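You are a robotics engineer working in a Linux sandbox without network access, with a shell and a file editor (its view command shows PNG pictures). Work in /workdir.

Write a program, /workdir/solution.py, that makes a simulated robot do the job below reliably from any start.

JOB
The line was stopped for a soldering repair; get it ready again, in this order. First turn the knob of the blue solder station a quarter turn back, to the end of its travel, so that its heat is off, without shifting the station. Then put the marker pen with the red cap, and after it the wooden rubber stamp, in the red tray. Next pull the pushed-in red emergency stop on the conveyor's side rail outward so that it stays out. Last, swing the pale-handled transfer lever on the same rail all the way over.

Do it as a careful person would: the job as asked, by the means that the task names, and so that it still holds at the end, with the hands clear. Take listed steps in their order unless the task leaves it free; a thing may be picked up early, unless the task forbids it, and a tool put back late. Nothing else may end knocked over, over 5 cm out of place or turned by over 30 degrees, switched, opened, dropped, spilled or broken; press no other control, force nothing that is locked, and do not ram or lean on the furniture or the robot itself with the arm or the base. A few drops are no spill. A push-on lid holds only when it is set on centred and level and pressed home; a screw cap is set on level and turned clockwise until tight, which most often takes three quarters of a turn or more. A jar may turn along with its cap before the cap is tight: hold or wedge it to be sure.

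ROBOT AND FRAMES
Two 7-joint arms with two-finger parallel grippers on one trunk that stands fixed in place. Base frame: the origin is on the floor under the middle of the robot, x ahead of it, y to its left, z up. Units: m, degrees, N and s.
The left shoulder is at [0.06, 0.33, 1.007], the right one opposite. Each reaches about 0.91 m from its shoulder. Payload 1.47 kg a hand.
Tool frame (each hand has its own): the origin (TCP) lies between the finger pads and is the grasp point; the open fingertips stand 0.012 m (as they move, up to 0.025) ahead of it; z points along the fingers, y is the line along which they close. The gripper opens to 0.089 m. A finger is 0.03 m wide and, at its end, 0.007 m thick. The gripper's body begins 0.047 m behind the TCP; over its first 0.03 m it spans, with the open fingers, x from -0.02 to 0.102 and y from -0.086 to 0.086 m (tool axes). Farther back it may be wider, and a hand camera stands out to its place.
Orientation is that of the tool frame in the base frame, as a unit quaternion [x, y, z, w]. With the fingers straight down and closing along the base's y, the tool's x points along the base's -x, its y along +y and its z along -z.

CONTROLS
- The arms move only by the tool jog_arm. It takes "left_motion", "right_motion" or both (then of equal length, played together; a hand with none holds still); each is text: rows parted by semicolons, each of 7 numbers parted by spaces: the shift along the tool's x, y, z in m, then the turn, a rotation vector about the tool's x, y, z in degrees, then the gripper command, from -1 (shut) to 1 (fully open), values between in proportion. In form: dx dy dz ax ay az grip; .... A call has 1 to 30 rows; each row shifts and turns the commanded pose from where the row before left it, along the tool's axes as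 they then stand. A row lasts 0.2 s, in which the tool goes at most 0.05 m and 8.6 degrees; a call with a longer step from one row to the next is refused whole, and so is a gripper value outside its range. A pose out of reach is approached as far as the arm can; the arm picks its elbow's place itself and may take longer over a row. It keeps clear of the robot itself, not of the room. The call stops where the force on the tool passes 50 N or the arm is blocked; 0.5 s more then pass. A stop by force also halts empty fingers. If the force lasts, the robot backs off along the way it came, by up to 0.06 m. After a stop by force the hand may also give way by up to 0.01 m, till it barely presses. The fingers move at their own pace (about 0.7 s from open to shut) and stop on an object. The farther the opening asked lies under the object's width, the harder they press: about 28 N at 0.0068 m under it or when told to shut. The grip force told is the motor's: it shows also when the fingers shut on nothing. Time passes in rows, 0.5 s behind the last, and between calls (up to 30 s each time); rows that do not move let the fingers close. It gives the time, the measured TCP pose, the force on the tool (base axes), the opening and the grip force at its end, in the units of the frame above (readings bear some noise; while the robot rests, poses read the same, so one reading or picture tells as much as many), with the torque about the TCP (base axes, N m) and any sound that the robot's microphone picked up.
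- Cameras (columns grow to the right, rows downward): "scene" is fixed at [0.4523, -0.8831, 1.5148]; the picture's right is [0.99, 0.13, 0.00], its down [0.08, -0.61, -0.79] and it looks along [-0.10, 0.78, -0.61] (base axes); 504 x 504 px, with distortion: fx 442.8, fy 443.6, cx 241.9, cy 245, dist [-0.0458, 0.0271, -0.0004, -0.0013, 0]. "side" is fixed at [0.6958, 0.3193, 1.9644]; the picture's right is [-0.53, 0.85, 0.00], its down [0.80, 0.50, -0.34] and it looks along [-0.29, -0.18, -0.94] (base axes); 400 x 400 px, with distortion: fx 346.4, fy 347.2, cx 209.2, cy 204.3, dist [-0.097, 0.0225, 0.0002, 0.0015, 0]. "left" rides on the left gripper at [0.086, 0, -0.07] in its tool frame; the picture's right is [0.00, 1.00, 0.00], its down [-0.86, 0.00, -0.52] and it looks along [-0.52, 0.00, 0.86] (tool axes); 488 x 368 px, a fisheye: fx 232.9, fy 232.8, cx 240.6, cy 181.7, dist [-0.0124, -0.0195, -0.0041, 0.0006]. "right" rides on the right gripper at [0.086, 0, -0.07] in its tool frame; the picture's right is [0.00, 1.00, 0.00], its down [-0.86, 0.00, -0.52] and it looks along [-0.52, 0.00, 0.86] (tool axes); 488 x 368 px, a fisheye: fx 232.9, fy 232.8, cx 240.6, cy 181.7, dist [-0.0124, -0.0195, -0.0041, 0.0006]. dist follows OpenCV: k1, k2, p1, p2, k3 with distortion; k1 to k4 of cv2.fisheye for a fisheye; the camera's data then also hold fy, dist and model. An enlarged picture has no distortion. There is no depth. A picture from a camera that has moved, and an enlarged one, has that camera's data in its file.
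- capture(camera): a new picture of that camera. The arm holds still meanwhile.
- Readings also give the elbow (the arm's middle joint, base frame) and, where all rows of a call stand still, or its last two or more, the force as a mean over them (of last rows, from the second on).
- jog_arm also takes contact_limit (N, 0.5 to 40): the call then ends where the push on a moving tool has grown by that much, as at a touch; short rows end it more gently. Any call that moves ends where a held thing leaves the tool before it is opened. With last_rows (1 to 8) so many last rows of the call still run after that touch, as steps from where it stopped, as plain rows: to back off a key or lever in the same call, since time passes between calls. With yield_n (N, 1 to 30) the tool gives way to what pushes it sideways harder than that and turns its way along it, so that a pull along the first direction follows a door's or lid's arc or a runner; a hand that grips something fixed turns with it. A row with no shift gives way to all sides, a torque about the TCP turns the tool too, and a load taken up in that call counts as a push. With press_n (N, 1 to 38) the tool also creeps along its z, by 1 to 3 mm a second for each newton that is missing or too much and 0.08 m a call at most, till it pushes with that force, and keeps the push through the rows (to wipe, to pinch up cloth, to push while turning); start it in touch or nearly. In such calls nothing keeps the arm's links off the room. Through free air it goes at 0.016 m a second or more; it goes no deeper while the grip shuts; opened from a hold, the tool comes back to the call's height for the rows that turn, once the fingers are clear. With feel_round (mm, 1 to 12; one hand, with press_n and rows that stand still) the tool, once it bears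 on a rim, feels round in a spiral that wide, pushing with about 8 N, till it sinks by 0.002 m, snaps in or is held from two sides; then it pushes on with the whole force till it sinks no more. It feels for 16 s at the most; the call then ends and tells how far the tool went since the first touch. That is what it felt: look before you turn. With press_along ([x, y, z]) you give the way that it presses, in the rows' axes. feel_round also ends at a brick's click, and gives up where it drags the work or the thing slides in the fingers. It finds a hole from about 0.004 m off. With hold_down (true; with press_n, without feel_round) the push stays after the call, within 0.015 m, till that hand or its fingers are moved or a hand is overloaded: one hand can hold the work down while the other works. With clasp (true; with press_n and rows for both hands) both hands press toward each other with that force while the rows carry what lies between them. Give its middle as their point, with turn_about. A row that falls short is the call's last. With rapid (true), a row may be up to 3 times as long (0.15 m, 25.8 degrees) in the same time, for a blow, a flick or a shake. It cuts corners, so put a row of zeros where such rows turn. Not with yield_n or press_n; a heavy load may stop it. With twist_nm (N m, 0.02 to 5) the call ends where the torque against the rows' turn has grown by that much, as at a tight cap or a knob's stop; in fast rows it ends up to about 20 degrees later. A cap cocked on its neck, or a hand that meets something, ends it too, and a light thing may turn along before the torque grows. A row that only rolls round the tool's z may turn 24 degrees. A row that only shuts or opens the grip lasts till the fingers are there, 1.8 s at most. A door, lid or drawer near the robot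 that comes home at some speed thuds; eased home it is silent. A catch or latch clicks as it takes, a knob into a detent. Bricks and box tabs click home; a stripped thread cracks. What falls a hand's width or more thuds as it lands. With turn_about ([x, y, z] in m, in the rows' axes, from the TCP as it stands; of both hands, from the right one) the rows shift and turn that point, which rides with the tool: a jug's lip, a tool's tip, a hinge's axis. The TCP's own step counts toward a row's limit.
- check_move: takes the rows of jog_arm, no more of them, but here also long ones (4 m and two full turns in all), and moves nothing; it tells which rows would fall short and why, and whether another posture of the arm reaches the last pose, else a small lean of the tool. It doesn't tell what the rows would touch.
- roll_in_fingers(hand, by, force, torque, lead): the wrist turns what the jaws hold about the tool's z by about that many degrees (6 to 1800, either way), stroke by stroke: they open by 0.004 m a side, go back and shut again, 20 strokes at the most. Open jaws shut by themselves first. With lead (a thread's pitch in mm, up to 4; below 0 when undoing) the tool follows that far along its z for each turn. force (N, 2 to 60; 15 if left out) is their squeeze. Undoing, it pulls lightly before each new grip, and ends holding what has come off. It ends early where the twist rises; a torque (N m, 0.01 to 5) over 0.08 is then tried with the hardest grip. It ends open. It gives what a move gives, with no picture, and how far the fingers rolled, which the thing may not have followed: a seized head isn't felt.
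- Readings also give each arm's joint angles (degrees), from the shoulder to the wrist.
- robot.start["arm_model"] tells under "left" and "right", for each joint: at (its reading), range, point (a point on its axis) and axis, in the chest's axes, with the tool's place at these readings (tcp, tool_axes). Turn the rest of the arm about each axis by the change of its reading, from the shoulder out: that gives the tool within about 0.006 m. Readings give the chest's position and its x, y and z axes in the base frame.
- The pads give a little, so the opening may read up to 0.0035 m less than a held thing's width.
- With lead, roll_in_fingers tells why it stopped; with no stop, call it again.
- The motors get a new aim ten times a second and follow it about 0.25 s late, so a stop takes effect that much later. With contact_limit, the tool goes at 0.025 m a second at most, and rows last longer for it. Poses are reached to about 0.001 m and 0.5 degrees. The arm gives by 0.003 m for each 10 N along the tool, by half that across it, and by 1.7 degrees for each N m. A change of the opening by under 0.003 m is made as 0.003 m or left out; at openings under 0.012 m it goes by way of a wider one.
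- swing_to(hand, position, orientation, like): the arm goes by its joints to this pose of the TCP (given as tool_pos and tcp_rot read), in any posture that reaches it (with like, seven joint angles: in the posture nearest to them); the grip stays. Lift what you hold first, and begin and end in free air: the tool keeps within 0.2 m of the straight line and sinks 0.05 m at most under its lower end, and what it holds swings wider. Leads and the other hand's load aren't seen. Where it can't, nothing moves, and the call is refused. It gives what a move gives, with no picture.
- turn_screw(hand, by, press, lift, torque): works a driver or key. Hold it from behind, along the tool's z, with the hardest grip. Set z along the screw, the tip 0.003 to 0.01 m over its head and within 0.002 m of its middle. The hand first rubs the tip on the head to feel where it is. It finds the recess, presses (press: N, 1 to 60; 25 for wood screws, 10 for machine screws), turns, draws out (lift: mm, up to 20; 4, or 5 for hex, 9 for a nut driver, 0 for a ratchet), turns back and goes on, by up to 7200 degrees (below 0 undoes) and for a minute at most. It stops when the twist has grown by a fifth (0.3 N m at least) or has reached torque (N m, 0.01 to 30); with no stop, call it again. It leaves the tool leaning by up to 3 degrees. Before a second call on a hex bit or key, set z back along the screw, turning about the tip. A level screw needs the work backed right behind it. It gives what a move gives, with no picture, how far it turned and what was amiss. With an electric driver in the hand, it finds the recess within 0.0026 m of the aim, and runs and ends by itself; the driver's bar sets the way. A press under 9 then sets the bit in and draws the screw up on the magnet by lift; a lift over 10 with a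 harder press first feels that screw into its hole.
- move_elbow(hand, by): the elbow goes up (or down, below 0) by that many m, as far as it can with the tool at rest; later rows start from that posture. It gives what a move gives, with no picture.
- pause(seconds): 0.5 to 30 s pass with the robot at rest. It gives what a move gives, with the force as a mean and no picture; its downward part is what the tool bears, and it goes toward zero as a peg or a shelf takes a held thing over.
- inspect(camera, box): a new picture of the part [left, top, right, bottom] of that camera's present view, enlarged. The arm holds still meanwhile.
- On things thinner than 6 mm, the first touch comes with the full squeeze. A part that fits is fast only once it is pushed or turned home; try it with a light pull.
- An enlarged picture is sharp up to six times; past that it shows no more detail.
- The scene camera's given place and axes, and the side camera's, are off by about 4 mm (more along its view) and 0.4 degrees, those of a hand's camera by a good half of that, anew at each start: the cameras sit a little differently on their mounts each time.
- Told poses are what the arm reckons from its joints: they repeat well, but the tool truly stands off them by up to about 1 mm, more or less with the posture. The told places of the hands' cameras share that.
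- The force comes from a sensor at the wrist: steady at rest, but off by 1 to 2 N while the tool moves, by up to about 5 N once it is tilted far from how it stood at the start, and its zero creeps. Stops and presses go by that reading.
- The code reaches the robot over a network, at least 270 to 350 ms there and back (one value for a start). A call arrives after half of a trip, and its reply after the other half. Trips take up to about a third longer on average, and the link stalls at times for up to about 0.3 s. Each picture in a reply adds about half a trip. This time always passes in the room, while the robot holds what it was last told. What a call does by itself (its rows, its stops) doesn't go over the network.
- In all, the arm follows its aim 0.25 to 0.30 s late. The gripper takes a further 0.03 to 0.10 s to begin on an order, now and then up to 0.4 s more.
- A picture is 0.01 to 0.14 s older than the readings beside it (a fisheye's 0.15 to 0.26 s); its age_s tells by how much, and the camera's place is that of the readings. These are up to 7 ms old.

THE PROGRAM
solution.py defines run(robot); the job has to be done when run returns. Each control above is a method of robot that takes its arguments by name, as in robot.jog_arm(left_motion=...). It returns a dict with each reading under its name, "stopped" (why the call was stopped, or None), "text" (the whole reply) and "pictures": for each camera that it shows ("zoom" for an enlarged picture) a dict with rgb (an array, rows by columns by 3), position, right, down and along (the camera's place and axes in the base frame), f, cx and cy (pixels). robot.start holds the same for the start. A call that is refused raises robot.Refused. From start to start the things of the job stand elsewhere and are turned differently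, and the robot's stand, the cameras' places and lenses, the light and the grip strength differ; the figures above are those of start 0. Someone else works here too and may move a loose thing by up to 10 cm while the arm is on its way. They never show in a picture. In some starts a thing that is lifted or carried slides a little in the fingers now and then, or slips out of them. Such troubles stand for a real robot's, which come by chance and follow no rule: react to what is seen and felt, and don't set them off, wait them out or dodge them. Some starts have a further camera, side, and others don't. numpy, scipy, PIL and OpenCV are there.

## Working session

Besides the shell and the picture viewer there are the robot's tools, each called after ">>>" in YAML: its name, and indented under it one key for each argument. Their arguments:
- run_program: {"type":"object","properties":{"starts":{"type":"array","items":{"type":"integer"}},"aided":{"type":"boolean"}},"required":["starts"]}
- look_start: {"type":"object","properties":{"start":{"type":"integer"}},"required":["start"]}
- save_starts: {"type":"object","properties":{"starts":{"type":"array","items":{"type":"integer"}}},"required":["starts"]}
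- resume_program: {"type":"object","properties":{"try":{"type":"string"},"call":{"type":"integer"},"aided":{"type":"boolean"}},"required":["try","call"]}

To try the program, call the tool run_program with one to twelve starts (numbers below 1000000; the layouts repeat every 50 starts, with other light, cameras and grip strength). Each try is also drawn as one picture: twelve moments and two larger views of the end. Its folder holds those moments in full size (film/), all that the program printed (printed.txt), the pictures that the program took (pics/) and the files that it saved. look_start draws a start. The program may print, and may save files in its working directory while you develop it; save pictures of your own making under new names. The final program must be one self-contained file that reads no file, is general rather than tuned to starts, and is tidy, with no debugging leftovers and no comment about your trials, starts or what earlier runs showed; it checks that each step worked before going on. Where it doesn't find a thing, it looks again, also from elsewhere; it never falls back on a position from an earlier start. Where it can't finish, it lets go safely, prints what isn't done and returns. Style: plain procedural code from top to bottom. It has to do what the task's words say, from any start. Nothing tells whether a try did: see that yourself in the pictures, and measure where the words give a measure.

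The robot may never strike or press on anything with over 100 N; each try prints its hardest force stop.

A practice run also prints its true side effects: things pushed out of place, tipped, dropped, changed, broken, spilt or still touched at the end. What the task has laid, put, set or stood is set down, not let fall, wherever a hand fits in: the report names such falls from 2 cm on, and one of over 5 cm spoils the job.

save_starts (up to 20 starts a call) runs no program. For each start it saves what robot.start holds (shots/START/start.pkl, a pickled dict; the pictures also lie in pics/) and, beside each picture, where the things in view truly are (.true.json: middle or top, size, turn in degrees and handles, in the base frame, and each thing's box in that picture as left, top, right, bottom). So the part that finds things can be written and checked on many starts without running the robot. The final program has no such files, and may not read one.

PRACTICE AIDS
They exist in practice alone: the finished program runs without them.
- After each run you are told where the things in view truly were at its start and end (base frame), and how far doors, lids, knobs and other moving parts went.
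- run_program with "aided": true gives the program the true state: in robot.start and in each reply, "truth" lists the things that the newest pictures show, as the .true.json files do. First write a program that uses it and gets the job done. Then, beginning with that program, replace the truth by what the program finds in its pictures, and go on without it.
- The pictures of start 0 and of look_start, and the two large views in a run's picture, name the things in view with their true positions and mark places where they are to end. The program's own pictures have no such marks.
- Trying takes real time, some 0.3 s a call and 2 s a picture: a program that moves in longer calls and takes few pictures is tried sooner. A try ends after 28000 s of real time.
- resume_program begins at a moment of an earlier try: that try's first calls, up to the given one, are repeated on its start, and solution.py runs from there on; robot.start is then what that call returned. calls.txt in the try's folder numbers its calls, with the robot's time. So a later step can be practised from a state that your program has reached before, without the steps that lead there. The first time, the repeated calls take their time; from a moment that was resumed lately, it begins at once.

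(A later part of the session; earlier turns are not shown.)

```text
 74 t155.4 r jog_a r2 reach<swing_lever p[0.2884, -0.0529, 0.8989] F[-0.1, -0.5, -0.1] w0.0588 J[22, 1, 37, 127, -14, 75, 155]
 75 t156.8 r jog_a r2 reach<swing_lever p[0.2881, -0.072, 0.8583] F[0.2, -0.6, -0.1] w0.0588 J[21, 2, 36, 133, -16, 67, 156]
 76 t160.2 r jog_a r12 swing_lever p[0.2887, -0.0913, 0.8166] F[0.4, -0.7, -0.2] w0.0588 J[21, 5, 34, 138, -20, 60, 159]
 77 t161.9 r jog_a r2 set_fingers<swing_lever p[0.2882, -0.0909, 0.8166] F[0.0, -0.5, -0.2] w0.0296 J[21, 5, 34, 138, -20, 60, 159] TRUTH lever=[[0.288, -0.117, 0.779], 49.5]
 78 t163.2 r jog_a r2 swing_lever p[0.2883, -0.0886, 0.8135] F[-5.3, -17.6, 20.5] w0.0292 J[21, 6, 34, 138, -20, 60, 160] TRUTH lever=[[0.288, -0.116, 0.778], 50.0]
 79 t165.5 r jog_a r2 set_fingers<swing_lever p[0.2882, -0.0884, 0.8131] F[0.1, -0.9, -0.4] w0.0588 J[21, 6, 34, 138, -20, 60, 160]
       settle NOT ARRIVED by [-0.0502 -5.2427  4.9742] [-0.1 -0.1 -0.1]
 80 t167.6 r jog_a r6 reach<withdraw<swing_lever p[0.2884, -0.0256, 0.93] F[0.1, -1.0, -0.6] w0.0588 J[24, 3, 37, 119, -14, 81, 156]
       settle NOT ARRIVED by [ 0.3033  5.6749 -5.1375] [ 0.1  0.1 -0. ]
 81 t168.9 r jog_a r1 reach<withdraw<swing_lever p[0.2878, -0.0324, 0.9357] F[0.1, -0.7, -0.3] w0.0588 J[24, 2, 37, 120, -13, 81, 155]
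 82 capture look<swing_lever
       lever_angle 47
 83 t170.8 r jog_a r3 reach<withdraw<swing_lever p[0.288, -0.0087, 0.985] F[0.3, -1.0, -0.7] w0.0588 J[25, 4, 38, 110, -13, 90, 156]
Done: swing the lever over

start 11: the program ran to its end; ended at 161 s after 74 calls; force stops 1, the hardest at 50 N; side effects: none; picture: runs/009_start11/film.png
truly, at the start (base frame, m): solder station heat knob middle [0.431, 0.528, 0.793], turned to 90.0 degrees (shut 0.0, open 270.0); marker pen middle [0.487, 0.239, 0.774], turned -141.0 degrees; red reject tray top [0.722, 0.326, 0.769], turned 34.0 degrees; rubber stamp middle [0.62, 0.167, 0.803], turned -6.0 degrees; emergency stop middle [0.3, -0.43, 0.774], slid to 0.012 (shut 0.0, open 0.012); transfer lever middle [0.288, -0.21, 0.822], turned to 0.0 degrees (shut 0.0, open 50.0); solder station middle [0.512, 0.48, 0.833], turned -90.0 degrees
truly, at the end (base frame, m): solder station heat knob middle [0.43, 0.527, 0.793], turned to 0.0 degrees (shut 0.0, open 270.0); marker pen middle [0.717, 0.338, 0.778], turned -126.0 degrees; red reject tray top [0.722, 0.326, 0.769], turned 34.0 degrees; rubber stamp middle [0.779, 0.335, 0.807], turned 30.0 degrees; emergency stop middle [0.3, -0.43, 0.786], slid to 0.0 (shut 0.0, open 0.012); transfer lever middle [0.288, -0.117, 0.78], turned to 49.3 degrees (shut 0.0, open 50.0); solder station middle [0.511, 0.48, 0.833], turned -90.0 degrees; red reject tray middle [0.722, 0.326, 0.79], turned 34.0 degrees; small axial fan middle [0.57, 0.87, 0.843], turned 110.0 degrees
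truly, parts that move: solder station heat knob turns from 0 (shut) to 270 (open) degrees: 90 at the start, -0 to 90 on the way, 0 at the end; emergency stop slides from 0 (shut) to 12 (open) mm: 12 at the start, -0 to 12 on the way, 0 at the end; transfer lever turns from 0 (shut) to 50 (open) degrees: 0 at the start, 0 to 49.3 on the way, 49.3 at the end; fan impeller turns from 0 (shut) to 360 (open) degrees: -0 at the start, -0 to -0 on the way, -0 at the end
27.3 r jog_a r11 pull_stop p[0.3004, -0.428, 0.7979] F[-0.3, -0.4, 0.0] w0.0749 J[11, -14, -49, 160, 13, 45, 44]
 57 t128.9 r jog_a r2 set_fingers<pull_stop p[0.3002, -0.428, 0.798] F[1.6, -1.4, -0.1] w0.0538 J[11, -14, -49, 160, 13, 46, 44]
 58 t131.4 r jog_a r8 pull_stop p[0.3005, -0.4282, 0.8105] F[-0.2, -2.7, -6.2] w0.0538 J[9, -17, -47, 159, 10, 48, 47] heard: click TRUTH stop=[[0.3, -0.43, 0.786], -0.0]
 59 t133.8 r jog_a r2 set_fingers<pull_stop p[0.3005, -0.4282, 0.8106] F[-0.4, -0.2, -0.4] w0.0745 J[9, -17, -47, 159, 10, 48, 47]
 60 t135.1 r jog_a r2 reach<pull_stop p[0.2987, -0.4538, 0.8472] F[-0.3, -0.1, 0.1] w0.0745 J[4, -21, -46, 154, 5, 57, 49]
 61 capture look<pull_stop
       confirm emergency stop [ 0.3006 -0.4282  0.7982] yaw 89.8 err [0.6 1.8] like 0.97
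Done: pull the emergency stop out
 62 t137.5 r jog_a r5 reach<withdraw<swing p[0.2996, -0.5069, 0.9611] F[-0.4, -0.3, -0.4] w0.0885 J[1, -27, -45, 136, 1, 79, 52]
 63 t139.9 r swing r1 swing<measure<swing_lever p[0.3659, -0.2057, 1.0213] F[0.2, -0.3, 0.1] w0.0885 J[20, -29, 1, 135, 1, 74, 111]
 64 capture look<find<measure
       spot lever [ 0.2866 -0.2059  0.6962] yaw 3.5 err [-1.4  4.1] like 1.00
 65 t142.2 r jog_a r4 measure<swing_lever p[0.2859, -0.2061, 0.9538] F[-0.1, -0.4, 0.2] w0.0885 J[22, -44, 6, 156, 4, 68, 115]
 66 capture look<measure<swing_lever
       confirm lever [ 0.2885 -0.2078  0.7002] yaw 6.5 err [0.5 2.2] like 0.99
 67 t144.8 r jog_a r5 reach<swing_lever p[0.2885, -0.1884, 0.9093] F[0.0, -0.3, 0.8] w0.0585 J[20, -24, 24, 148, -9, 71, 136]
 68 t148.1 r jog_a r12 swing_lever p[0.2889, -0.208, 0.8686] F[0.4, 0.1, 0.4] w0.0585 J[18, -22, 24, 154, -11, 62, 137]
 69 t149.9 r jog_a r2 set_fingers<swing_lever p[0.288, -0.2082, 0.8684] F[-2.6, 0.2, 0.3] w0.0293 J[18, -22, 24, 154, -11, 63, 137]
 70 t154.6 r jog_a r19 swing_lever p[0.2878, -0.0775, 0.809] F[-4.5, 2.1, 2.5] w0.0293 J[22, 9, 34, 136, -21, 60, 161] heard: click TRUTH lever=[[0.288, -0.119, 0.781], 48.5]
 71 t156.7 r jog_a r2 set_fingers<swing_lever p[0.2878, -0.0774, 0.8089] F[0.8, -0.4, 0.1] w0.0589 J[22, 9, 34, 136, -21, 60, 161] TRUTH lever=[[0.288, -0.117, 0.78], 49.3]
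 72 t158.8 r jog_a r6 reach<withdraw<swing_lever p[0.2893, -0.0212, 0.9314] F[0.4, -0.3, 0.0] w0.0589 J[25, 4, 36, 118, -14, 82, 157]
 73 capture look<swing_lever
       lever_angle 49
 74 t160.8 r jog_a r3 reach<withdraw<swing_lever p[0.2896, 0.0018, 0.9813] F[0.4, 0.1, -0.1] w0.0589 J[27, 6, 37, 108, -14, 91, 157]
Done: swing the lever over

start 12: the program ran to its end; ended at 131 s after 66 calls; force stops 0; side effects: transfer valve lever was not taken as far as it goes; picture: runs/009_start12/film.png
truly, at the start (base frame, m): solder station heat knob middle [0.38, 0.478, 0.793], turned to 90.0 degrees (shut 0.0, open 270.0); marker pen middle [0.372, -0.028, 0.774], turned 155.0 degrees; red reject tray top [0.826, 0.248, 0.769], turned 133.0 degrees; rubber stamp middle [0.526, -0.015, 0.803], turned 38.0 degrees; emergency stop middle [0.25, -0.48, 0.774], slid to 0.012 (shut 0.0, open 0.012); transfer lever middle [0.238, -0.26, 0.822], turned to 0.0 degrees (shut 0.0, open 50.0); solder station middle [0.462, 0.43, 0.833], turned -90.0 degrees
truly, at the end (base frame, m): solder station heat knob middle [0.38, 0.477, 0.793], turned to 0.1 degrees (shut 0.0, open 270.0); marker pen middle [0.818, 0.26, 0.778], turned 172.0 degrees; red reject tray top [0.826, 0.248, 0.769], turned 133.0 degrees; rubber stamp middle [0.827, 0.211, 0.807], turned 13.0 degrees; emergency stop middle [0.25, -0.48, 0.774], slid to 0.012 (shut 0.0, open 0.012); transfer lever middle [0.238, -0.26, 0.822], turned to 0.0 degrees (shut 0.0, open 50.0); red reject tray middle [0.826, 0.248, 0.79], turned 133.0 degrees; solder station middle [0.462, 0.43, 0.833], turned -90.0 degrees
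truly, parts that move: solder station heat knob turns from 0 (shut) to 270 (open) degrees: 90 at the start, -0 to 90 on the way, 0.1 at the end; emergency stop slides from 0 (shut) to 12 (open) mm: 12 at the start, 12 to 12 on the way, 12 at the end; transfer lever turns from 0 (shut) to 50 (open) degrees: 0 at the start, 0 to 0 on the way, 0 at the end; fan impeller turns from 0 (shut) to 360 (open) degrees: -0 at the start, -0 to -0 on the way, -0 at the end; capacitance meter power switch turns from 0 (shut) to 50 (open) degrees: -0 at the start, -0 to -0 on the way, -0 at the end
40] TRUTH stamp=[[0.827, 0.211, 0.911], 12.0, 0]
 57 capture look<find<deliver
       look IN HAND off by (tool axes) [ 1.8 -0.4 -0.7] yaw 13 vs 12.0 tilt 0
       confirm solder station None like -1.00
       spot solder station None
       spot tray [0.827  0.2477 0.7653] yaw 133.0 err [ 1.  -0.3] like 0.79
       confirm marker None like -1.00
       spot marker None
       plan tilt 36 twist -10 at [0.8495 0.2038 0.8323] in tray [-0.0475  0.0135  0.067 ]
 58 t114.2 l jog_a r4 travel<deliver<put_in_tray p[0.849, 0.2041, 0.8973] F[-0.1, -0.7, -0.7] w0.0315 J[-149, -57, 142, 66, 57, 36, -38] TRUTH stamp=[[0.853, 0.203, 0.874], 13.0, 0]
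 59 capture look<deliver<put_in_tray
       look IN HAND off by (tool axes) [ 2.  -0.1 -0.7] yaw 13 vs 13.0 tilt 0
       confirm tray None like -1.00
 60 t116.0 l jog_a r2 reach<withdraw<deliver p[0.8226, 0.2117, 0.9349] F[-0.2, -0.7, -0.6] w0.0315 J[-146, -48, 141, 75, 54, 36, -39] TRUTH stamp=[[0.826, 0.211, 0.911], 13.0, 0]
 61 capture look<find<deliver TRUTH stamp=[[0.827, 0.211, 0.911], 13.0, 0]
       look IN HAND off by (tool axes) [ 1.9 -0.6 -0. ] yaw 13 vs 13.0 tilt 0
       confirm solder station None like -1.00
       spot solder station None
       spot tray [0.8269 0.2474 0.7653] yaw 132.5 err [ 0.9 -0.6] like 0.78
       confirm marker None like -1.00
       spot marker None
Stopped: the stamp can't be set down in the tray. Not done: put the stamp in the tray; pull the emergency stop out; swing the lever over
 62 t123.4 l jog_a r30 stand_down p[0.8231, 0.2115, 0.8531] F[-0.5, -0.5, -0.3] w0.0315 J[-148, -54, 146, 76, 62, 29, -46] TRUTH stamp=[[0.827, 0.211, 0.829], 13.0, 0]
 63 t125.8 l jog_a r27 stand_down p[0.8235, 0.2118, 0.8313] F[0.1, -0.5, 0.6] w0.0315 J[-148, -56, 147, 76, 64, 27, -48] STOPPED stopped in row 8 (left hand): the force on the tool changed by as much as was asked; the commanded pose now lies on the row's line, as far along as the tool got TRUTH stamp=[[0.827, 0.211, 0.808], 13.0, 0]
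       settle NOT ARRIVED by [-0.3023  0.1632 46.025 ] [ 0.1 -0.   0.2]
 64 t127.2 l jog_a r2 set_fingers<stand_down p[0.8235, 0.2118, 0.8313] F[-0.2, -1.0, 0.2] w0.0467 J[-148, -56, 147, 76, 64, 27, -48] TRUTH stamp=[[0.827, 0.211, 0.807], 13.0, 0]
 65 t129.5 l jog_a r7 reach<withdraw<stand_down p[0.7295, 0.24, 0.9655] F[-0.3, -0.6, 0.4] w0.0467 J[-132, -28, 134, 103, 53, 29, -46]
 66 t130.7 r jog_a r2 set_fingers<stand_down p[0.3303, -0.5192, 1.0251] F[-0.1, -0.2, -0.4] w0.0887 J[-36, -29, 1, 135, 0, 75, 54]

start 13: the program ran to its end; ended at 153 s after 76 calls; force stops 0; side effects: none; picture: runs/009_start13/film.png
truly, at the start (base frame, m): solder station heat knob middle [0.38, 0.528, 0.793], turned to 90.0 degrees (shut 0.0, open 270.0); marker pen middle [0.427, 0.27, 0.774], turned -7.0 degrees; red reject tray top [0.729, 0.378, 0.769], turned 166.0 degrees; rubber stamp middle [0.502, 0.177, 0.803], turned 93.0 degrees; emergency stop middle [0.25, -0.43, 0.774], slid to 0.012 (shut 0.0, open 0.012); transfer lever middle [0.238, -0.21, 0.822], turned to 0.0 degrees (shut 0.0, open 50.0); solder station middle [0.462, 0.48, 0.833], turned -90.0 degrees; red reject tray middle [0.729, 0.378, 0.79], turned 166.0 degrees
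truly, at the end (base frame, m): solder station heat knob middle [0.38, 0.527, 0.793], turned to 0.0 degrees (shut 0.0, open 270.0); marker pen middle [0.731, 0.389, 0.778], turned 6.0 degrees; red reject tray top [0.729, 0.38, 0.769], turned 166.0 degrees; rubber stamp middle [0.772, 0.345, 0.807], turned 163.0 degrees; emergency stop middle [0.25, -0.43, 0.786], slid to 0.0 (shut 0.0, open 0.012); transfer lever middle [0.238, -0.117, 0.779], turned to 49.4 degrees (shut 0.0, open 50.0); solder station middle [0.461, 0.48, 0.833], turned -90.0 degrees; red reject tray middle [0.729, 0.38, 0.79], turned 166.0 degrees; small axial fan middle [0.52, 0.87, 0.843], turned 110.0 degrees
truly, parts that move: solder station heat knob turns from 0 (shut) to 270 (open) degrees: 90 at the start, -0 to 90.2 on the way, 0 at the end; emergency stop slides from 0 (shut) to 12 (open) mm: 12 at the start, -0 to 12 on the way, 0 at the end; transfer lever turns from 0 (shut) to 50 (open) degrees: 0 at the start, 0 to 49.4 on the way, 49.4 at the end; fan impeller turns from 0 (shut) to 360 (open) degrees: -0 at the start, -0 to -0 on the way, -0 at the end
52]
       settle NOT ARRIVED by [ 0.297  -0.0578 -3.0769] [-0.3 -0.1 -0.5]
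 60 t125.9 r jog_a r2 reach<pull_stop p[0.2496, -0.4563, 0.8548] F[0.0, 0.2, 0.0] w0.0742 J[-2, -33, -49, 159, -7, 63, 52]
       settle NOT ARRIVED by [-0.3905  0.0743  3.5446] [ 0.4 -0.1  0.7]
 61 t126.9 r jog_a r1 reach<pull_stop p[0.2504, -0.4568, 0.8509] F[0.2, -0.4, 0.4] w0.0742 J[-2, -33, -49, 160, -7, 61, 53]
 62 capture look<pull_stop
       confirm emergency stop [ 0.2498 -0.4306  0.7974] yaw 91.0 err [-0.2 -0.6] like 0.96
Done: pull the emergency stop out
 63 t129.2 r jog_a r5 reach<withdraw<swing p[0.2508, -0.5097, 0.9653] F[-0.2, -0.4, -0.1] w0.0884 J[-3, -36, -45, 140, -6, 83, 54]
 64 t131.4 r swing r1 swing<measure<swing_lever p[0.3652, -0.2051, 1.0251] F[-0.2, 0.3, 0.1] w0.0884 J[20, -29, 2, 134, 1, 75, 111]
 65 capture look<find<measure
       spot lever [ 0.2382 -0.2111  0.7006] yaw -5.0 err [ 0.2 -1.1] like 0.97
 66 t133.9 r jog_a r6 measure<swing_lever p[0.2375, -0.2111, 0.9586] F[0.0, 0.1, 0.0] w0.0884 J[25, -57, 7, 160, 6, 76, 117]
 67 capture look<measure<swing_lever
       confirm lever [ 0.2382 -0.2109  0.7006] yaw -2.1 err [ 0.2 -0.9] like 0.94
 68 t136.2 r jog_a r5 reach<swing_lever p[0.238, -0.1913, 0.9089] F[-0.2, 0.3, 0.3] w0.0584 J[22, -34, 30, 154, -2, 74, 134]
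 69 t139.5 r jog_a r12 swing_lever p[0.238, -0.2107, 0.8683] F[-0.3, -0.1, 0.0] w0.0584 J[22, -32, 29, 161, -3, 66, 135]
 70 t141.2 r jog_a r2 set_fingers<swing_lever p[0.2382, -0.2105, 0.8684] F[0.4, 0.4, 0.5] w0.0290 J[22, -32, 29, 161, -3, 66, 135]
 71 t145.8 r jog_a r19 swing_lever p[0.2381, -0.0806, 0.81] F[3.9, 2.1, 2.6] w0.0290 J[19, 3, 43, 142, -16, 59, 163] heard: click TRUTH lever=[[0.238, -0.119, 0.781], 48.3]
 72 t147.6 r jog_a r2 set_fingers<swing_lever p[0.2382, -0.0805, 0.8099] F[-0.2, 0.1, 0.2] w0.0587 J[19, 3, 43, 142, -16, 59, 163] TRUTH lever=[[0.238, -0.117, 0.779], 49.4]
       settle NOT ARRIVED by [2.2724 1.7471 1.2867] [-0.2  0.   0.2]
 73 t149.7 r jog_a r6 reach<withdraw<swing_lever p[0.2346, -0.0232, 0.9341] F[-0.1, 0.1, 0.2] w0.0587 J[21, -2, 45, 123, -9, 82, 158]
       settle NOT ARRIVED by [-2.4233 -1.9628 -1.525 ] [0. 0. 0.]
 74 t150.7 r jog_a r1 reach<withdraw<swing_lever p[0.2367, -0.021, 0.9355] F[-0.3, 0.0, 0.1] w0.0587 J[21, -2, 45, 122, -9, 82, 158]
 75 capture look<swing_lever
       lever_angle 49
 76 t152.6 r jog_a r3 reach<withdraw<swing_lever p[0.2366, 0.0022, 0.9861] F[-0.1, 0.2, 0.4] w0.0587 J[22, 0, 46, 112, -10, 91, 159]
Done: swing the lever over

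start 14: the program ran to its end; ended at 158 s after 74 calls; force stops 0; side effects: none; picture: runs/009_start14/film.png
truly, at the start (base frame, m): solder station heat knob middle [0.43, 0.578, 0.793], turned to 90.0 degrees (shut 0.0, open 270.0); marker pen middle [0.452, 0.208, 0.774], turned -112.0 degrees; red reject tray top [0.75, 0.325, 0.769], turned -81.0 degrees; rubber stamp middle [0.607, 0.112, 0.803], turned -136.0 degrees; emergency stop middle [0.3, -0.38, 0.774], slid to 0.012 (shut 0.0, open 0.012); transfer lever middle [0.288, -0.16, 0.822], turned to 0.0 degrees (shut 0.0, open 50.0)
truly, at the end (base frame, m): solder station heat knob middle [0.43, 0.577, 0.793], turned to 0.0 degrees (shut 0.0, open 270.0); marker pen middle [0.75, 0.312, 0.778], turned -121.0 degrees; red reject tray top [0.75, 0.325, 0.769], turned -81.0 degrees; rubber stamp middle [0.73, 0.372, 0.807], turned -141.0 degrees; emergency stop middle [0.3, -0.38, 0.786], slid to 0.0 (shut 0.0, open 0.012); transfer lever middle [0.288, -0.068, 0.78], turned to 49.2 degrees (shut 0.0, open 50.0); solder station middle [0.512, 0.53, 0.833], turned -90.0 degrees; red reject tray middle [0.75, 0.325, 0.79], turned -81.0 degrees
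truly, parts that move: solder station heat knob turns from 0 (shut) to 270 (open) degrees: 90 at the start, -0 to 90 on the way, 0 at the end; emergency stop slides from 0 (shut) to 12 (open) mm: 12 at the start, -0 to 12 on the way, 0 at the end; transfer lever turns from 0 (shut) to 50 (open) degrees: 0 at the start, 0 to 49.2 on the way, 49.2 at the end; fan impeller turns from 0 (shut) to 360 (open) degrees: -0 at the start, -0 to -0 on the way, -0 at the end
g_a r11 pull_stop p[0.2999, -0.382, 0.7963] F[-0.1, 0.2, 0.0] w0.0749 J[13, -19, -44, 165, 13, 42, 51]
 57 t127.6 r jog_a r2 set_fingers<pull_stop p[0.2997, -0.3821, 0.7966] F[0.6, 0.4, -0.1] w0.0541 J[12, -19, -44, 165, 13, 42, 51]
 58 t130.1 r jog_a r8 pull_stop p[0.2996, -0.382, 0.8088] F[-1.1, -0.7, -3.8] w0.0541 J[10, -22, -42, 165, 10, 45, 54] heard: click TRUTH stop=[[0.3, -0.38, 0.786], -0.0]
 59 t132.0 r jog_a r2 set_fingers<pull_stop p[0.2996, -0.382, 0.8088] F[-0.1, 0.0, -0.1] w0.0744 J[10, -22, -42, 165, 10, 45, 54]
 60 t133.3 r jog_a r2 reach<pull_stop p[0.2999, -0.4064, 0.8513] F[-0.2, 0.4, 0.0] w0.0744 J[4, -28, -40, 160, 5, 56, 56]
 61 capture look<pull_stop
       confirm emergency stop [ 0.2999 -0.3818  0.7964] yaw 90.2 err [-0.1 -1.8] like 0.97
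Done: pull the emergency stop out
 62 t135.8 r jog_a r5 reach<withdraw<swing p[0.3004, -0.4601, 0.966] F[-0.2, 0.5, -0.3] w0.0884 J[1, -33, -38, 142, 1, 79, 59]
 63 t137.8 r swing r1 swing<measure<swing_lever p[0.3654, -0.2054, 1.0258] F[-0.2, -0.3, 0.0] w0.0884 J[21, -29, 1, 135, 1, 74, 112]
 64 capture look<find<measure
       spot lever [ 0.2884 -0.1626  0.7006] yaw 0.5 err [ 0.4 -2.6] like 0.96
 65 t140.2 r jog_a r5 measure<swing_lever p[0.2885, -0.1632, 0.9585] F[0.3, 0.0, -0.2] w0.0884 J[25, -38, 10, 151, 6, 67, 120]
 66 capture look<measure<swing_lever
       confirm lever [ 0.2878 -0.1615  0.7001] yaw -2.4 err [-0.2 -1.5] like 0.97
 67 t142.8 r jog_a r5 reach<swing_lever p[0.2881, -0.1425, 0.9095] F[0.0, -0.3, -0.7] w0.0585 J[21, -16, 29, 142, -9, 72, 142]
 68 t146.1 r jog_a r12 swing_lever p[0.2881, -0.1618, 0.8683] F[0.4, 0.0, -0.7] w0.0585 J[20, -15, 28, 148, -11, 64, 143]
 69 t147.7 r jog_a r2 set_fingers<swing_lever p[0.2878, -0.1616, 0.8685] F[-0.7, 0.3, -0.6] w0.0291 J[20, -15, 28, 148, -11, 64, 143]
 70 t152.4 r jog_a r19 swing_lever p[0.2877, -0.0315, 0.8087] F[1.5, 2.2, 1.2] w0.0291 J[26, 16, 34, 127, -23, 64, 166] heard: click TRUTH lever=[[0.288, -0.068, 0.78], 48.8]
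 71 t154.0 r jog_a r2 set_fingers<swing_lever p[0.2869, -0.0328, 0.8077] F[0.5, 0.1, -1.0] w0.0588 J[26, 16, 34, 128, -23, 64, 166] TRUTH lever=[[0.288, -0.068, 0.78], 49.2]
 72 t156.1 r jog_a r6 reach<withdraw<swing_lever p[0.2865, 0.0265, 0.9357] F[0.4, -0.2, -1.3] w0.0588 J[30, 13, 36, 108, -17, 86, 162]
 73 capture look<swing_lever
       lever_angle 49
 74 t158.1 r jog_a r3 reach<withdraw<swing_lever p[0.2873, 0.0503, 0.9853] F[0.4, 0.0, -1.1] w0.0588 J[33, 16, 37, 96, -18, 95, 163]
Done: swing the lever over

start 15: the program ran to its end; ended at 174 s after 84 calls; force stops 0; side effects: none; picture: runs/009_start15/film.png
truly, at the start (base frame, m): solder station heat knob middle [0.43, 0.478, 0.793], turned to 90.0 degrees (shut 0.0, open 270.0); marker pen middle [0.368, 0.179, 0.774], turned -84.0 degrees; red reject tray top [0.723, 0.149, 0.769], turned 113.0 degrees; rubber stamp middle [0.422, 0.037, 0.803], turned -69.0 degrees; emergency stop middle [0.3, -0.48, 0.774], slid to 0.012 (shut 0.0, open 0.012); transfer lever middle [0.288, -0.26, 0.822], turned to 0.0 degrees (shut 0.0, open 50.0)
truly, at the end (base frame, m): solder station heat knob middle [0.43, 0.477, 0.793], turned to 0.1 degrees (shut 0.0, open 270.0); marker pen middle [0.736, 0.153, 0.778], turned -47.0 degrees; red reject tray top [0.723, 0.149, 0.769], turned 113.0 degrees; rubber stamp middle [0.72, 0.095, 0.807], turned -65.0 degrees; emergency stop middle [0.3, -0.48, 0.786], slid to 0.0 (shut 0.0, open 0.012); transfer lever middle [0.288, -0.167, 0.779], turned to 49.4 degrees (shut 0.0, open 50.0); solder station middle [0.512, 0.43, 0.833], turned -90.0 degrees; small axial fan middle [0.57, 0.82, 0.843], turned 110.0 degrees; fan impeller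 middle [0.57, 0.82, 0.811], turned to -0.0 degrees (shut 0.0, open 360.0); red reject tray middle [0.723, 0.149, 0.79], turned 113.0 degrees
truly, parts that move: solder station heat knob turns from 0 (shut) to 270 (open) degrees: 90 at the start, -0 to 90.2 on the way, 0.1 at the end; emergency stop slides from 0 (shut) to 12 (open) mm: 12 at the start, -0 to 12 on the way, 0 at the end; transfer lever turns from 0 (shut) to 50 (open) degrees: 0 at the start, 0 to 49.4 on the way, 49.4 at the end; fan impeller turns from 0 (shut) to 360 (open) degrees: -0 at the start, -0 to -0 on the way, -0 at the end
t146.2 r jog_a r8 pull_stop p[0.3002, -0.4801, 0.8106] F[-3.6, 1.2, -1.8] w0.0540 J[9, -9, -54, 152, 14, 52, 37] STOPPED stopped in row 8 (right hand): the force on the tool changed by as much as was asked; the commanded pose now lies on the row's line, as far along as the tool got heard: click TRUTH stop=[[0.3, -0.48, 0.786], -0.0]
       settle NOT ARRIVED by [-0.8471 -0.0126 -2.5519] [-0.   0.1 -0.1]
 69 t147.6 r jog_a r2 set_fingers<pull_stop p[0.301, -0.4802, 0.8106] F[-0.1, -0.5, 0.2] w0.0744 J[10, -8, -54, 152, 14, 52, 36]
 70 t148.9 r jog_a r2 reach<pull_stop p[0.3015, -0.5046, 0.8509] F[0.2, -0.2, 0.0] w0.0744 J[6, -14, -53, 146, 8, 60, 40]
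 71 capture look<pull_stop
       confirm emergency stop [ 0.301  -0.4801  0.7984] yaw 90.2 err [ 1.  -0.1] like 0.95
Done: pull the emergency stop out
 72 t151.3 r jog_a r5 reach<withdraw<swing p[0.3018, -0.558, 0.9655] F[0.3, -0.2, 0.1] w0.0884 J[2, -17, -51, 128, 4, 81, 43]
 73 t153.8 r swing r1 swing<measure<swing_lever p[0.3659, -0.2061, 1.0251] F[0.5, -0.6, 0.3] w0.0884 J[20, -29, 2, 134, 1, 75, 112]
 74 capture look<find<measure
       spot lever [ 0.2878 -0.2588  0.7001] yaw 5.5 err [-0.2  1.2] like 0.99
 75 t156.2 r jog_a r5 measure<swing_lever p[0.2883, -0.2589, 0.9581] F[0.2, -0.6, 0.1] w0.0884 J[19, -49, -1, 157, -1, 72, 108]
 76 capture look<measure<swing_lever
       confirm lever [ 0.2884 -0.2592  0.7011] yaw 7.8 err [0.4 0.8] like 0.99
 77 t158.6 r jog_a r5 reach<swing_lever p[0.2887, -0.2402, 0.9095] F[0.8, -0.4, -0.2] w0.0584 J[17, -32, 20, 155, -11, 70, 128]
 78 t162.0 r jog_a r12 swing_lever p[0.2884, -0.2595, 0.8691] F[0.8, -0.6, -0.1] w0.0584 J[15, -29, 20, 161, -13, 61, 129]
 79 t163.7 r jog_a r2 set_fingers<swing_lever p[0.2881, -0.2594, 0.8694] F[-2.7, -0.9, 0.1] w0.0292 J[15, -29, 20, 161, -13, 61, 129]
 80 t168.4 r jog_a r19 swing_lever p[0.2882, -0.129, 0.81] F[2.3, 1.9, 2.8] w0.0292 J[17, 0, 34, 145, -19, 56, 154] heard: click TRUTH lever=[[0.288, -0.169, 0.781], 48.4]
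 81 t170.1 r jog_a r2 set_fingers<swing_lever p[0.2873, -0.1308, 0.8091] F[0.7, -0.6, 0.0] w0.0588 J[17, 0, 34, 146, -19, 56, 154] TRUTH lever=[[0.288, -0.167, 0.779], 49.4]
 82 t172.1 r jog_a r6 reach<withdraw<swing_lever p[0.2871, -0.0719, 0.9354] F[1.0, -0.4, -0.3] w0.0588 J[20, -6, 36, 127, -10, 79, 149]
 83 capture look<swing_lever
       lever_angle 50
 84 t174.2 r jog_a r3 reach<withdraw<swing_lever p[0.2872, -0.048, 0.9854] F[0.7, -0.6, -0.4] w0.0588 J[21, -5, 38, 118, -10, 88, 150]
Done: swing the lever over

start 16: the program ran to its end; ended at 169 s after 79 calls; force stops 0; side effects: none; picture: runs/009_start16/film.png
truly, at the start (base frame, m): solder station heat knob middle [0.43, 0.528, 0.793], turned to 90.0 degrees (shut 0.0, open 270.0); marker pen middle [0.39, 0.304, 0.774], turned 91.0 degrees; red reject tray top [0.829, 0.207, 0.769], turned 169.0 degrees; rubber stamp middle [0.677, 0.039, 0.803], turned 157.0 degrees; emergency stop middle [0.3, -0.43, 0.774], slid to 0.012 (shut 0.0, open 0.012); transfer lever middle [0.288, -0.21, 0.822], turned to 0.0 degrees (shut 0.0, open 50.0)
truly, at the end (base frame, m): solder station heat knob middle [0.43, 0.527, 0.793], turned to 0.0 degrees (shut 0.0, open 270.0); marker pen middle [0.829, 0.197, 0.778], turned 150.0 degrees; red reject tray top [0.829, 0.207, 0.769], turned 169.0 degrees; rubber stamp middle [0.85, 0.228, 0.807], turned 169.0 degrees; emergency stop middle [0.3, -0.43, 0.786], slid to 0.0 (shut 0.0, open 0.012); transfer lever middle [0.288, -0.117, 0.78], turned to 49.2 degrees (shut 0.0, open 50.0); solder station middle [0.511, 0.48, 0.833], turned -90.0 degrees; small axial fan middle [0.57, 0.87, 0.843], turned 110.0 degrees; red reject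 tray middle [0.829, 0.207, 0.79], turned 169.0 degrees
truly, parts that move: solder station heat knob turns from 0 (shut) to 270 (open) degrees: 90 at the start, -0 to 90 on the way, 0 at the end; emergency stop slides from 0 (shut) to 12 (open) mm: 12 at the start, -0 to 12 on the way, 0 at the end; transfer lever turns from 0 (shut) to 50 (open) degrees: 0 at the start, 0 to 49.2 on the way, 49.2 at the end; fan impeller turns from 0 (shut) to 360 (open) degrees: -0 at the start, -0 to -0 on the way, -0 at the end
_stop p[0.3003, -0.4283, 0.8085] F[-2.5, -0.9, -10.3] w0.0539 J[10, -16, -48, 159, 10, 48, 46] heard: click TRUTH stop=[[0.3, -0.43, 0.786], -0.0]
 63 t140.2 r jog_a r2 set_fingers<pull_stop p[0.3003, -0.4283, 0.8086] F[-0.2, 0.3, 0.0] w0.0744 J[10, -16, -48, 159, 10, 48, 47]
       settle NOT ARRIVED by [-1.3617  0.4547 -2.8456] [-0.3  0.5  0.2]
 64 t141.5 r jog_a r2 reach<pull_stop p[0.3018, -0.4557, 0.8531] F[-0.3, 0.4, -0.2] w0.0744 J[4, -22, -46, 154, 5, 57, 49]
       settle NOT ARRIVED by [ 0.8883 -0.8382  3.2759] [ 0.  -0.6 -0.3]
 65 t142.6 r jog_a r1 reach<pull_stop p[0.3012, -0.4546, 0.8494] F[-0.6, 0.2, 0.1] w0.0744 J[5, -21, -47, 153, 6, 58, 48]
 66 capture look<pull_stop
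       confirm emergency stop [ 0.3017 -0.4288  0.7969] yaw 90.0 err [1.7 1.2] like 0.97
Done: pull the emergency stop out
 67 t145.1 r jog_a r5 reach<withdraw<swing p[0.3018, -0.5089, 0.9642] F[0.0, 0.2, 0.6] w0.0884 J[2, -26, -46, 135, 2, 80, 52]
 68 t147.6 r swing r1 swing<measure<swing_lever p[0.3655, -0.2063, 1.0242] F[0.0, 0.2, -0.1] w0.0884 J[20, -29, 2, 135, 0, 74, 112]
 69 capture look<find<measure
       spot lever [ 0.2891 -0.2092  0.6992] yaw 14.0 err [1.1 0.8] like 0.99
 70 t149.8 r jog_a r4 measure<swing_lever p[0.2883, -0.209, 0.9573] F[-0.3, 0.4, 0.2] w0.0884 J[22, -44, 5, 155, 4, 69, 115]
 71 capture look<measure<swing_lever
       confirm lever [ 0.2891 -0.2092  0.6992] yaw 18.1 err [1.1 0.8] like 0.98
 72 t152.4 r jog_a r5 reach<swing_lever p[0.2893, -0.1898, 0.9074] F[-0.1, 0.2, -0.1] w0.0583 J[20, -24, 24, 148, -10, 70, 136]
 73 t155.8 r jog_a r12 swing_lever p[0.289, -0.2094, 0.8673] F[0.1, 0.3, -0.3] w0.0583 J[19, -22, 24, 154, -12, 62, 137]
 74 t157.5 r jog_a r2 set_fingers<swing_lever p[0.2881, -0.2094, 0.8676] F[-1.8, 0.2, -0.1] w0.0293 J[19, -22, 24, 154, -12, 62, 137]
 75 t162.2 r jog_a r19 swing_lever p[0.2883, -0.0788, 0.8079] F[-4.2, 2.3, 2.9] w0.0293 J[22, 9, 34, 136, -21, 60, 161] heard: click TRUTH lever=[[0.288, -0.118, 0.781], 48.6]
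 76 t164.6 r jog_a r2 set_fingers<swing_lever p[0.2882, -0.0787, 0.8077] F[0.1, 0.3, -0.1] w0.0583 J[23, 9, 34, 136, -21, 60, 161] TRUTH lever=[[0.288, -0.117, 0.78], 49.2]
 77 t166.7 r jog_a r6 reach<withdraw<swing_lever p[0.2889, -0.0206, 0.9342] F[0.2, 0.1, -0.3] w0.0587 J[26, 4, 36, 118, -14, 82, 157]
 78 capture look<swing_lever
       lever_angle 49
 79 t168.8 r jog_a r3 reach<withdraw<swing_lever p[0.2885, 0.0021, 0.9837] F[0.2, 0.2, -0.1] w0.0587 J[27, 6, 37, 107, -14, 91, 157]
Done: swing the lever over

start 17: the program ran to its end; ended at 159 s after 74 calls; force stops 0; side effects: none; picture: runs/009_start17/film.png
truly, at the start (base frame, m): solder station heat knob middle [0.43, 0.528, 0.793], turned to 90.0 degrees (shut 0.0, open 270.0); marker pen middle [0.56, 0.138, 0.774], turned -67.0 degrees; red reject tray top [0.824, 0.249, 0.769], turned 77.0 degrees; rubber stamp middle [0.433, 0.169, 0.803], turned 104.0 degrees; emergency stop middle [0.3, -0.43, 0.774], slid to 0.012 (shut 0.0, open 0.012); transfer lever middle [0.288, -0.21, 0.822], turned to 0.0 degrees (shut 0.0, open 50.0); solder station middle [0.512, 0.48, 0.833], turned -90.0 degrees; red reject tray middle [0.824, 0.249, 0.79], turned 77.0 degrees
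truly, at the end (base frame, m): solder station heat knob middle [0.43, 0.527, 0.793], turned to 0.0 degrees (shut 0.0, open 270.0); marker pen middle [0.828, 0.263, 0.778], turned 37.0 degrees; red reject tray top [0.824, 0.249, 0.769], turned 77.0 degrees; rubber stamp middle [0.835, 0.195, 0.807], turned 77.0 degrees; emergency stop middle [0.3, -0.43, 0.786], slid to 0.0001 (shut 0.0, open 0.012); transfer lever middle [0.288, -0.117, 0.78], turned to 49.3 degrees (shut 0.0, open 50.0); solder station middle [0.512, 0.48, 0.833], turned -90.0 degrees; red reject tray middle [0.824, 0.249, 0.79], turned 77.0 degrees; small axial fan middle [0.57, 0.87, 0.843], turned 110.0 degrees
truly, parts that move: solder station heat knob turns from 0 (shut) to 270 (open) degrees: 90 at the start, -0 to 90 on the way, 0 at the end; emergency stop slides from 0 (shut) to 12 (open) mm: 12 at the start, 0 to 12 on the way, 0.1 at the end; transfer lever turns from 0 (shut) to 50 (open) degrees: 0 at the start, 0 to 49.3 on the way, 49.3 at the end; fan impeller turns from 0 (shut) to 360 (open) degrees: -0 at the start, -0 to -0 on the way, -0 at the end
[9, -17, -48, 159, 10, 47, 46] STOPPED stopped in row 8 (right hand): the force on the tool changed by as much as was asked; the commanded pose now lies on the row's line, as far along as the tool got heard: click TRUTH stop=[[0.3, -0.43, 0.786], 0.0]
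       settle NOT ARRIVED by [ 0.9916  0.4313 -2.5019] [-0.2 -0.2  0.2]
 59 t132.5 r jog_a r2 set_fingers<pull_stop p[0.2992, -0.4296, 0.8087] F[0.1, -0.4, 0.1] w0.0756 J[9, -17, -48, 160, 10, 47, 46] TRUTH stop=[[0.3, -0.43, 0.786], 0.0001]
 60 t133.9 r jog_a r2 reach<pull_stop p[0.299, -0.4574, 0.8511] F[0.1, -0.2, 0.1] w0.0756 J[4, -21, -46, 153, 5, 58, 49]
 61 capture look<pull_stop
       confirm emergency stop [ 0.2992 -0.4295  0.7974] yaw 89.9 err [-0.8  0.5] like 0.98
Done: pull the emergency stop out
 62 t136.3 r jog_a r5 reach<withdraw<swing p[0.2999, -0.5104, 0.9646] F[0.2, -0.1, 0.0] w0.0883 J[2, -26, -45, 135, 1, 80, 51]
 63 t138.6 r swing r1 swing<measure<swing_lever p[0.3655, -0.2058, 1.0251] F[0.0, -0.5, -0.1] w0.0883 J[20, -29, 2, 135, 1, 74, 112]
 64 capture look<find<measure
       spot lever [ 0.2876 -0.2102  0.6999] yaw -0.5 err [-0.4 -0.2] like 0.95
 65 t140.9 r jog_a r4 measure<swing_lever p[0.2876, -0.2097, 0.9574] F[0.1, -0.1, -0.3] w0.0883 J[22, -44, 5, 155, 4, 69, 114]
 66 capture look<measure<swing_lever
       confirm lever [ 0.2874 -0.2102  0.6999] yaw -1.0 err [-0.6 -0.2] like 0.95
 67 t143.3 r jog_a r5 reach<swing_lever p[0.2876, -0.1911, 0.9088] F[0.3, -0.3, -0.2] w0.0596 J[20, -24, 24, 149, -9, 70, 136]
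 68 t146.7 r jog_a r12 swing_lever p[0.2874, -0.2099, 0.8679] F[0.1, -0.3, -0.4] w0.0596 J[18, -22, 24, 155, -11, 62, 136]
 69 t148.4 r jog_a r2 set_fingers<swing_lever p[0.2881, -0.2096, 0.868] F[4.3, 0.0, -0.1] w0.0293 J[18, -22, 24, 155, -12, 62, 137] TRUTH lever=[[0.288, -0.21, 0.822], 0.1]
 70 t153.0 r jog_a r19 swing_lever p[0.2877, -0.0796, 0.8087] F[0.7, 2.0, 2.8] w0.0293 J[22, 8, 34, 136, -21, 60, 161] heard: click TRUTH lever=[[0.288, -0.119, 0.781], 48.5]
 71 t154.5 r jog_a r2 set_fingers<swing_lever p[0.2873, -0.0805, 0.808] F[0.3, -0.3, -0.3] w0.0588 J[22, 8, 34, 137, -21, 60, 161] TRUTH lever=[[0.288, -0.117, 0.78], 49.3]
 72 t156.6 r jog_a r6 reach<withdraw<swing_lever p[0.2879, -0.0223, 0.9345] F[0.3, -0.3, -0.4] w0.0584 J[25, 4, 37, 118, -14, 82, 156]
 73 capture look<swing_lever
       lever_angle 50
 74 t158.6 r jog_a r3 reach<withdraw<swing_lever p[0.2875, 0.0012, 0.9851] F[0.3, -0.1, -0.5] w0.0588 J[26, 5, 38, 108, -14, 91, 157]
Done: swing the lever over

start 18: the program ran to its end; ended at 160 s after 74 calls; force stops 0; side effects: none; picture: runs/009_start18/film.png
truly, at the start (base frame, m): solder station heat knob middle [0.431, 0.528, 0.793], turned to 90.0 degrees (shut 0.0, open 270.0); marker pen middle [0.356, 0.315, 0.774], turned 106.0 degrees; red reject tray top [0.735, 0.34, 0.769], turned 96.0 degrees; rubber stamp middle [0.466, 0.238, 0.803], turned 134.0 degrees; emergency stop middle [0.3, -0.43, 0.774], slid to 0.012 (shut 0.0, open 0.012); transfer lever middle [0.288, -0.21, 0.822], turned to 0.0 degrees (shut 0.0, open 50.0); solder station middle [0.512, 0.48, 0.833], turned -90.0 degrees
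truly, at the end (base frame, m): solder station heat knob middle [0.43, 0.527, 0.793], turned to 0.0 degrees (shut 0.0, open 270.0); marker pen middle [0.725, 0.339, 0.778], turned 115.0 degrees; red reject tray top [0.735, 0.34, 0.769], turned 96.0 degrees; rubber stamp middle [0.756, 0.371, 0.807], turned 122.0 degrees; emergency stop middle [0.3, -0.43, 0.786], slid to 0.0 (shut 0.0, open 0.012); transfer lever middle [0.288, -0.117, 0.779], turned to 49.4 degrees (shut 0.0, open 50.0); solder station middle [0.511, 0.48, 0.833], turned -90.0 degrees; red reject tray middle [0.735, 0.34, 0.79], turned 96.0 degrees; small axial fan middle [0.57, 0.87, 0.843], turned 110.0 degrees
truly, parts that move: solder station heat knob turns from 0 (shut) to 270 (open) degrees: 90 at the start, -0 to 90.1 on the way, 0 at the end; emergency stop slides from 0 (shut) to 12 (open) mm: 12 at the start, -0 to 12 on the way, 0 at the end; transfer lever turns from 0 (shut) to 50 (open) degrees: 0 at the start, 0 to 49.4 on the way, 49.4 at the end; fan impeller turns from 0 (shut) to 360 (open) degrees: -0 at the start, -0 to -0 on the way, -0 at the end
8]
 56 t126.3 r jog_a r11 pull_stop p[0.3002, -0.4286, 0.7973] F[0.2, -1.1, -0.5] w0.0748 J[12, -14, -50, 160, 13, 45, 43]
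 57 t128.0 r jog_a r2 set_fingers<pull_stop p[0.3001, -0.4287, 0.7975] F[-2.0, -2.6, -0.4] w0.0541 J[12, -14, -50, 159, 13, 46, 43]
 58 t130.5 r jog_a r8 pull_stop p[0.3, -0.4286, 0.8098] F[3.5, -3.2, -14.1] w0.0541 J[9, -17, -48, 159, 10, 48, 47] heard: click TRUTH stop=[[0.3, -0.43, 0.786], -0.0]
 59 t132.9 r jog_a r2 set_fingers<pull_stop p[0.2999, -0.4285, 0.8099] F[0.2, -0.9, -0.6] w0.0745 J[9, -17, -48, 159, 10, 48, 47]
 60 t134.3 r jog_a r2 reach<pull_stop p[0.3, -0.4537, 0.8512] F[0.3, -0.9, -1.0] w0.0745 J[4, -22, -46, 154, 4, 58, 49]
 61 capture look<pull_stop
       confirm emergency stop [ 0.3004 -0.4285  0.7983] yaw 90.1 err [0.4 1.5] like 0.96
Done: pull the emergency stop out
 62 t136.9 r jog_a r5 reach<withdraw<swing p[0.3016, -0.5065, 0.9654] F[0.2, -0.8, -0.7] w0.0884 J[2, -26, -44, 136, 1, 80, 52]
 63 t139.4 r swing r1 swing<measure<swing_lever p[0.3657, -0.2061, 1.0253] F[0.4, -0.1, 0.0] w0.0884 J[21, -29, 1, 134, 1, 75, 111]
 64 capture look<find<measure
       spot lever [ 0.2876 -0.2084  0.7005] yaw 2.0 err [-0.4  1.6] like 0.98
 65 t141.7 r jog_a r4 measure<swing_lever p[0.2872, -0.2089, 0.9582] F[0.4, -0.1, 0.0] w0.0884 J[22, -44, 5, 155, 4, 69, 114]
 66 capture look<measure<swing_lever
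       confirm lever [ 0.288  -0.2084  0.7002] yaw 1.1 err [0.  1.6] like 0.96
 67 t144.2 r jog_a r5 reach<swing_lever p[0.2884, -0.1892, 0.9096] F[0.9, 0.8, 0.4] w0.0585 J[19, -24, 26, 148, -9, 70, 135]
 68 t147.7 r jog_a r12 swing_lever p[0.2884, -0.2083, 0.8685] F[0.6, 0.8, 0.2] w0.0585 J[17, -22, 25, 154, -11, 62, 136]
 69 t149.4 r jog_a r2 set_fingers<swing_lever p[0.288, -0.2084, 0.8685] F[-1.0, 1.1, 0.5] w0.0292 J[17, -22, 25, 154, -11, 62, 136]
 70 t154.1 r jog_a r19 swing_lever p[0.2878, -0.0785, 0.8094] F[2.2, 3.6, 1.9] w0.0292 J[21, 9, 35, 136, -21, 60, 161] heard: click TRUTH lever=[[0.288, -0.119, 0.781], 48.4]
 71 t155.8 r jog_a r2 set_fingers<swing_lever p[0.2879, -0.0798, 0.8081] F[0.8, 1.0, 0.6] w0.0588 J[21, 9, 35, 136, -22, 60, 161] TRUTH lever=[[0.288, -0.117, 0.779], 49.4]
 72 t157.9 r jog_a r6 reach<withdraw<swing_lever p[0.2879, -0.02, 0.9357] F[1.0, 1.2, 0.1] w0.0588 J[24, 4, 38, 118, -14, 82, 157]
 73 capture look<swing_lever
       lever_angle 49
 74 t160.0 r jog_a r3 reach<withdraw<swing_lever p[0.2876, 0.0032, 0.9854] F[0.8, 1.1, 0.4] w0.0588 J[26, 6, 39, 107, -14, 91, 158]
Done: swing the lever over

start 19: the program ran to its end; ended at 107 s after 48 calls; force stops 0; side effects: transfer valve lever was not taken as far as it goes; picture: runs/009_start19/film.png
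truly, at the start (base frame, m): solder station heat knob middle [0.43, 0.478, 0.793], turned to 90.0 degrees (shut 0.0, open 270.0); marker pen middle [0.528, 0.125, 0.774], turned 124.0 degrees; red reject tray top [0.795, 0.211, 0.769], turned 31.0 degrees; rubber stamp middle [0.465, -0.006, 0.803], turned 146.0 degrees; emergency stop middle [0.3, -0.48, 0.774], slid to 0.012 (shut 0.0, open 0.012); transfer lever middle [0.288, -0.26, 0.822], turned to 0.0 degrees (shut 0.0, open 50.0); solder station middle [0.512, 0.43, 0.833], turned -90.0 degrees
truly, at the end (base frame, m): solder station heat knob middle [0.43, 0.477, 0.793], turned to 0.0 degrees (shut 0.0, open 270.0); marker pen middle [0.802, 0.205, 0.778], turned -169.0 degrees; red reject tray top [0.795, 0.211, 0.769], turned 31.0 degrees; rubber stamp middle [0.584, 0.008, 0.781], turned 34.0 degrees; emergency stop middle [0.3, -0.48, 0.774], slid to 0.012 (shut 0.0, open 0.012); transfer lever middle [0.288, -0.26, 0.822], turned to 0.0 degrees (shut 0.0, open 50.0); red reject tray middle [0.795, 0.211, 0.79], turned 31.0 degrees; solder station middle [0.512, 0.43, 0.833], turned -90.0 degrees
truly, parts that move: solder station heat knob turns from 0 (shut) to 270 (open) degrees: 90 at the start, -0 to 90 on the way, 0 at the end; emergency stop slides from 0 (shut) to 12 (open) mm: 12 at the start, 12 to 12 on the way, 12 at the end; transfer lever turns from 0 (shut) to 50 (open) degrees: 0 at the start, 0 to 0 on the way, 0 at the end; fan impeller turns from 0 (shut) to 360 (open) degrees: -0 at the start, -0 to -0 on the way, -0 at the end
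 like 0.97
       confirm marker [0.8094 0.2055 0.7778] yaw -167.9 err [7.4 0.5] like 0.73
       spot stamp [ 0.4666 -0.0071  0.7648] yaw -34.5 err [ 1.6 -1.1] like 0.94
       plan tilt 28 twist -26 at [0.8111 0.2517 0.8324] in tray [0.0288 0.0261 0.0674]
 38 t 89.1 l jog_a r5 travel<pick<put_in_tray p[0.454, 0.0167, 0.8714] F[0.3, -0.3, 0.4] w0.0547 J[9, 4, 29, 139, 40, 16, -63]
 39 capture look<pick<put_in_tray
       confirm stamp [ 0.4668 -0.0063  0.7648] yaw -34.3 err [ 1.8 -0.3] like 0.95
 40 t 93.2 l jog_a r12 pick<put_in_tray<put_stamp_in_tray p[0.4646, -0.0032, 0.8275] F[0.2, 0.1, 0.1] w0.0547 J[11, 15, 29, 136, 38, 8, -63]
 41 t 94.9 l jog_a r2 set_fingers<pick<put_in_tray p[0.4645, -0.0032, 0.8277] F[0.5, -0.3, 0.4] w0.0316 J[12, 15, 29, 136, 38, 7, -62] TRUTH stamp=[[0.466, -0.005, 0.804], 147.0, 0]
       plan tilt 28 twist -26 at [0.8111 0.2517 0.8324] in tray [0.0288 0.0261 0.0674]
 42 t 97.3 l jog_a r24 travel<deliver<put_in_tray p[0.4817, 0.0092, 0.8975] F[0.1, -0.7, 0.1] w0.0000 J[11, 5, 25, 133, 31, 20, -55] STOPPED stopped in row 7 (left hand): the held thing left the tool; the commanded pose is now the measured one TRUTH stamp=[[0.584, 0.008, 0.781], 34.0, 91]
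       settle NOT ARRIVED by [-329.4239 -242.4706   -0.9147] [  0.2  -0.2 -34.9]
 43 t 99.0 l jog_a r2 set_fingers<let_go<put_in_tray p[0.4817, 0.0091, 0.8976] F[0.2, -0.4, 0.1] w0.0439 J[11, 5, 25, 133, 31, 20, -55] TRUTH stamp=[[0.584, 0.008, 0.781], 34.0, 90]
 44 t100.1 l jog_a r1 reach<withdraw<let_go p[0.477, 0.0177, 0.9143] F[0.0, -0.2, -0.2] w0.0439 J[11, 1, 24, 134, 32, 23, -55]
 45 capture look<find<put_in_tray
       confirm solder station None like -1.00
       spot solder station None
       confirm tray [0.7991 0.2141 0.765 ] yaw 32.0 err [4.1 3.1] like 0.97
       confirm marker [0.8079 0.2061 0.7778] yaw -166.9 err [5.9 1.1] like 0.67
       spot stamp [0.5634 0.0401 0.7803] yaw 34.0 LYING err [-20.6  32.1] like 0.94
       plan None
Stopped: the hand has no way to bring the stamp into the tray. Not done: put the stamp in the tray; pull the emergency stop out; swing the lever over
 46 t103.7 l jog_a r2 set_fingers<stand_down p[0.477, 0.0175, 0.9145] F[0.0, -0.3, -0.1] w0.0588 J[11, 1, 24, 134, 32, 23, -55]
 47 t105.3 l jog_a r3 reach<withdraw<stand_down p[0.4644, 0.0414, 0.9648] F[-0.1, 0.1, 0.0] w0.0588 J[9, -9, 22, 135, 33, 33, -55]
 48 t106.6 r jog_a r2 set_fingers<stand_down p[0.3301, -0.5193, 1.0249] F[-0.2, -0.3, 0.2] w0.0887 J[-36, -29, 1, 135, 0, 74, 54]
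```

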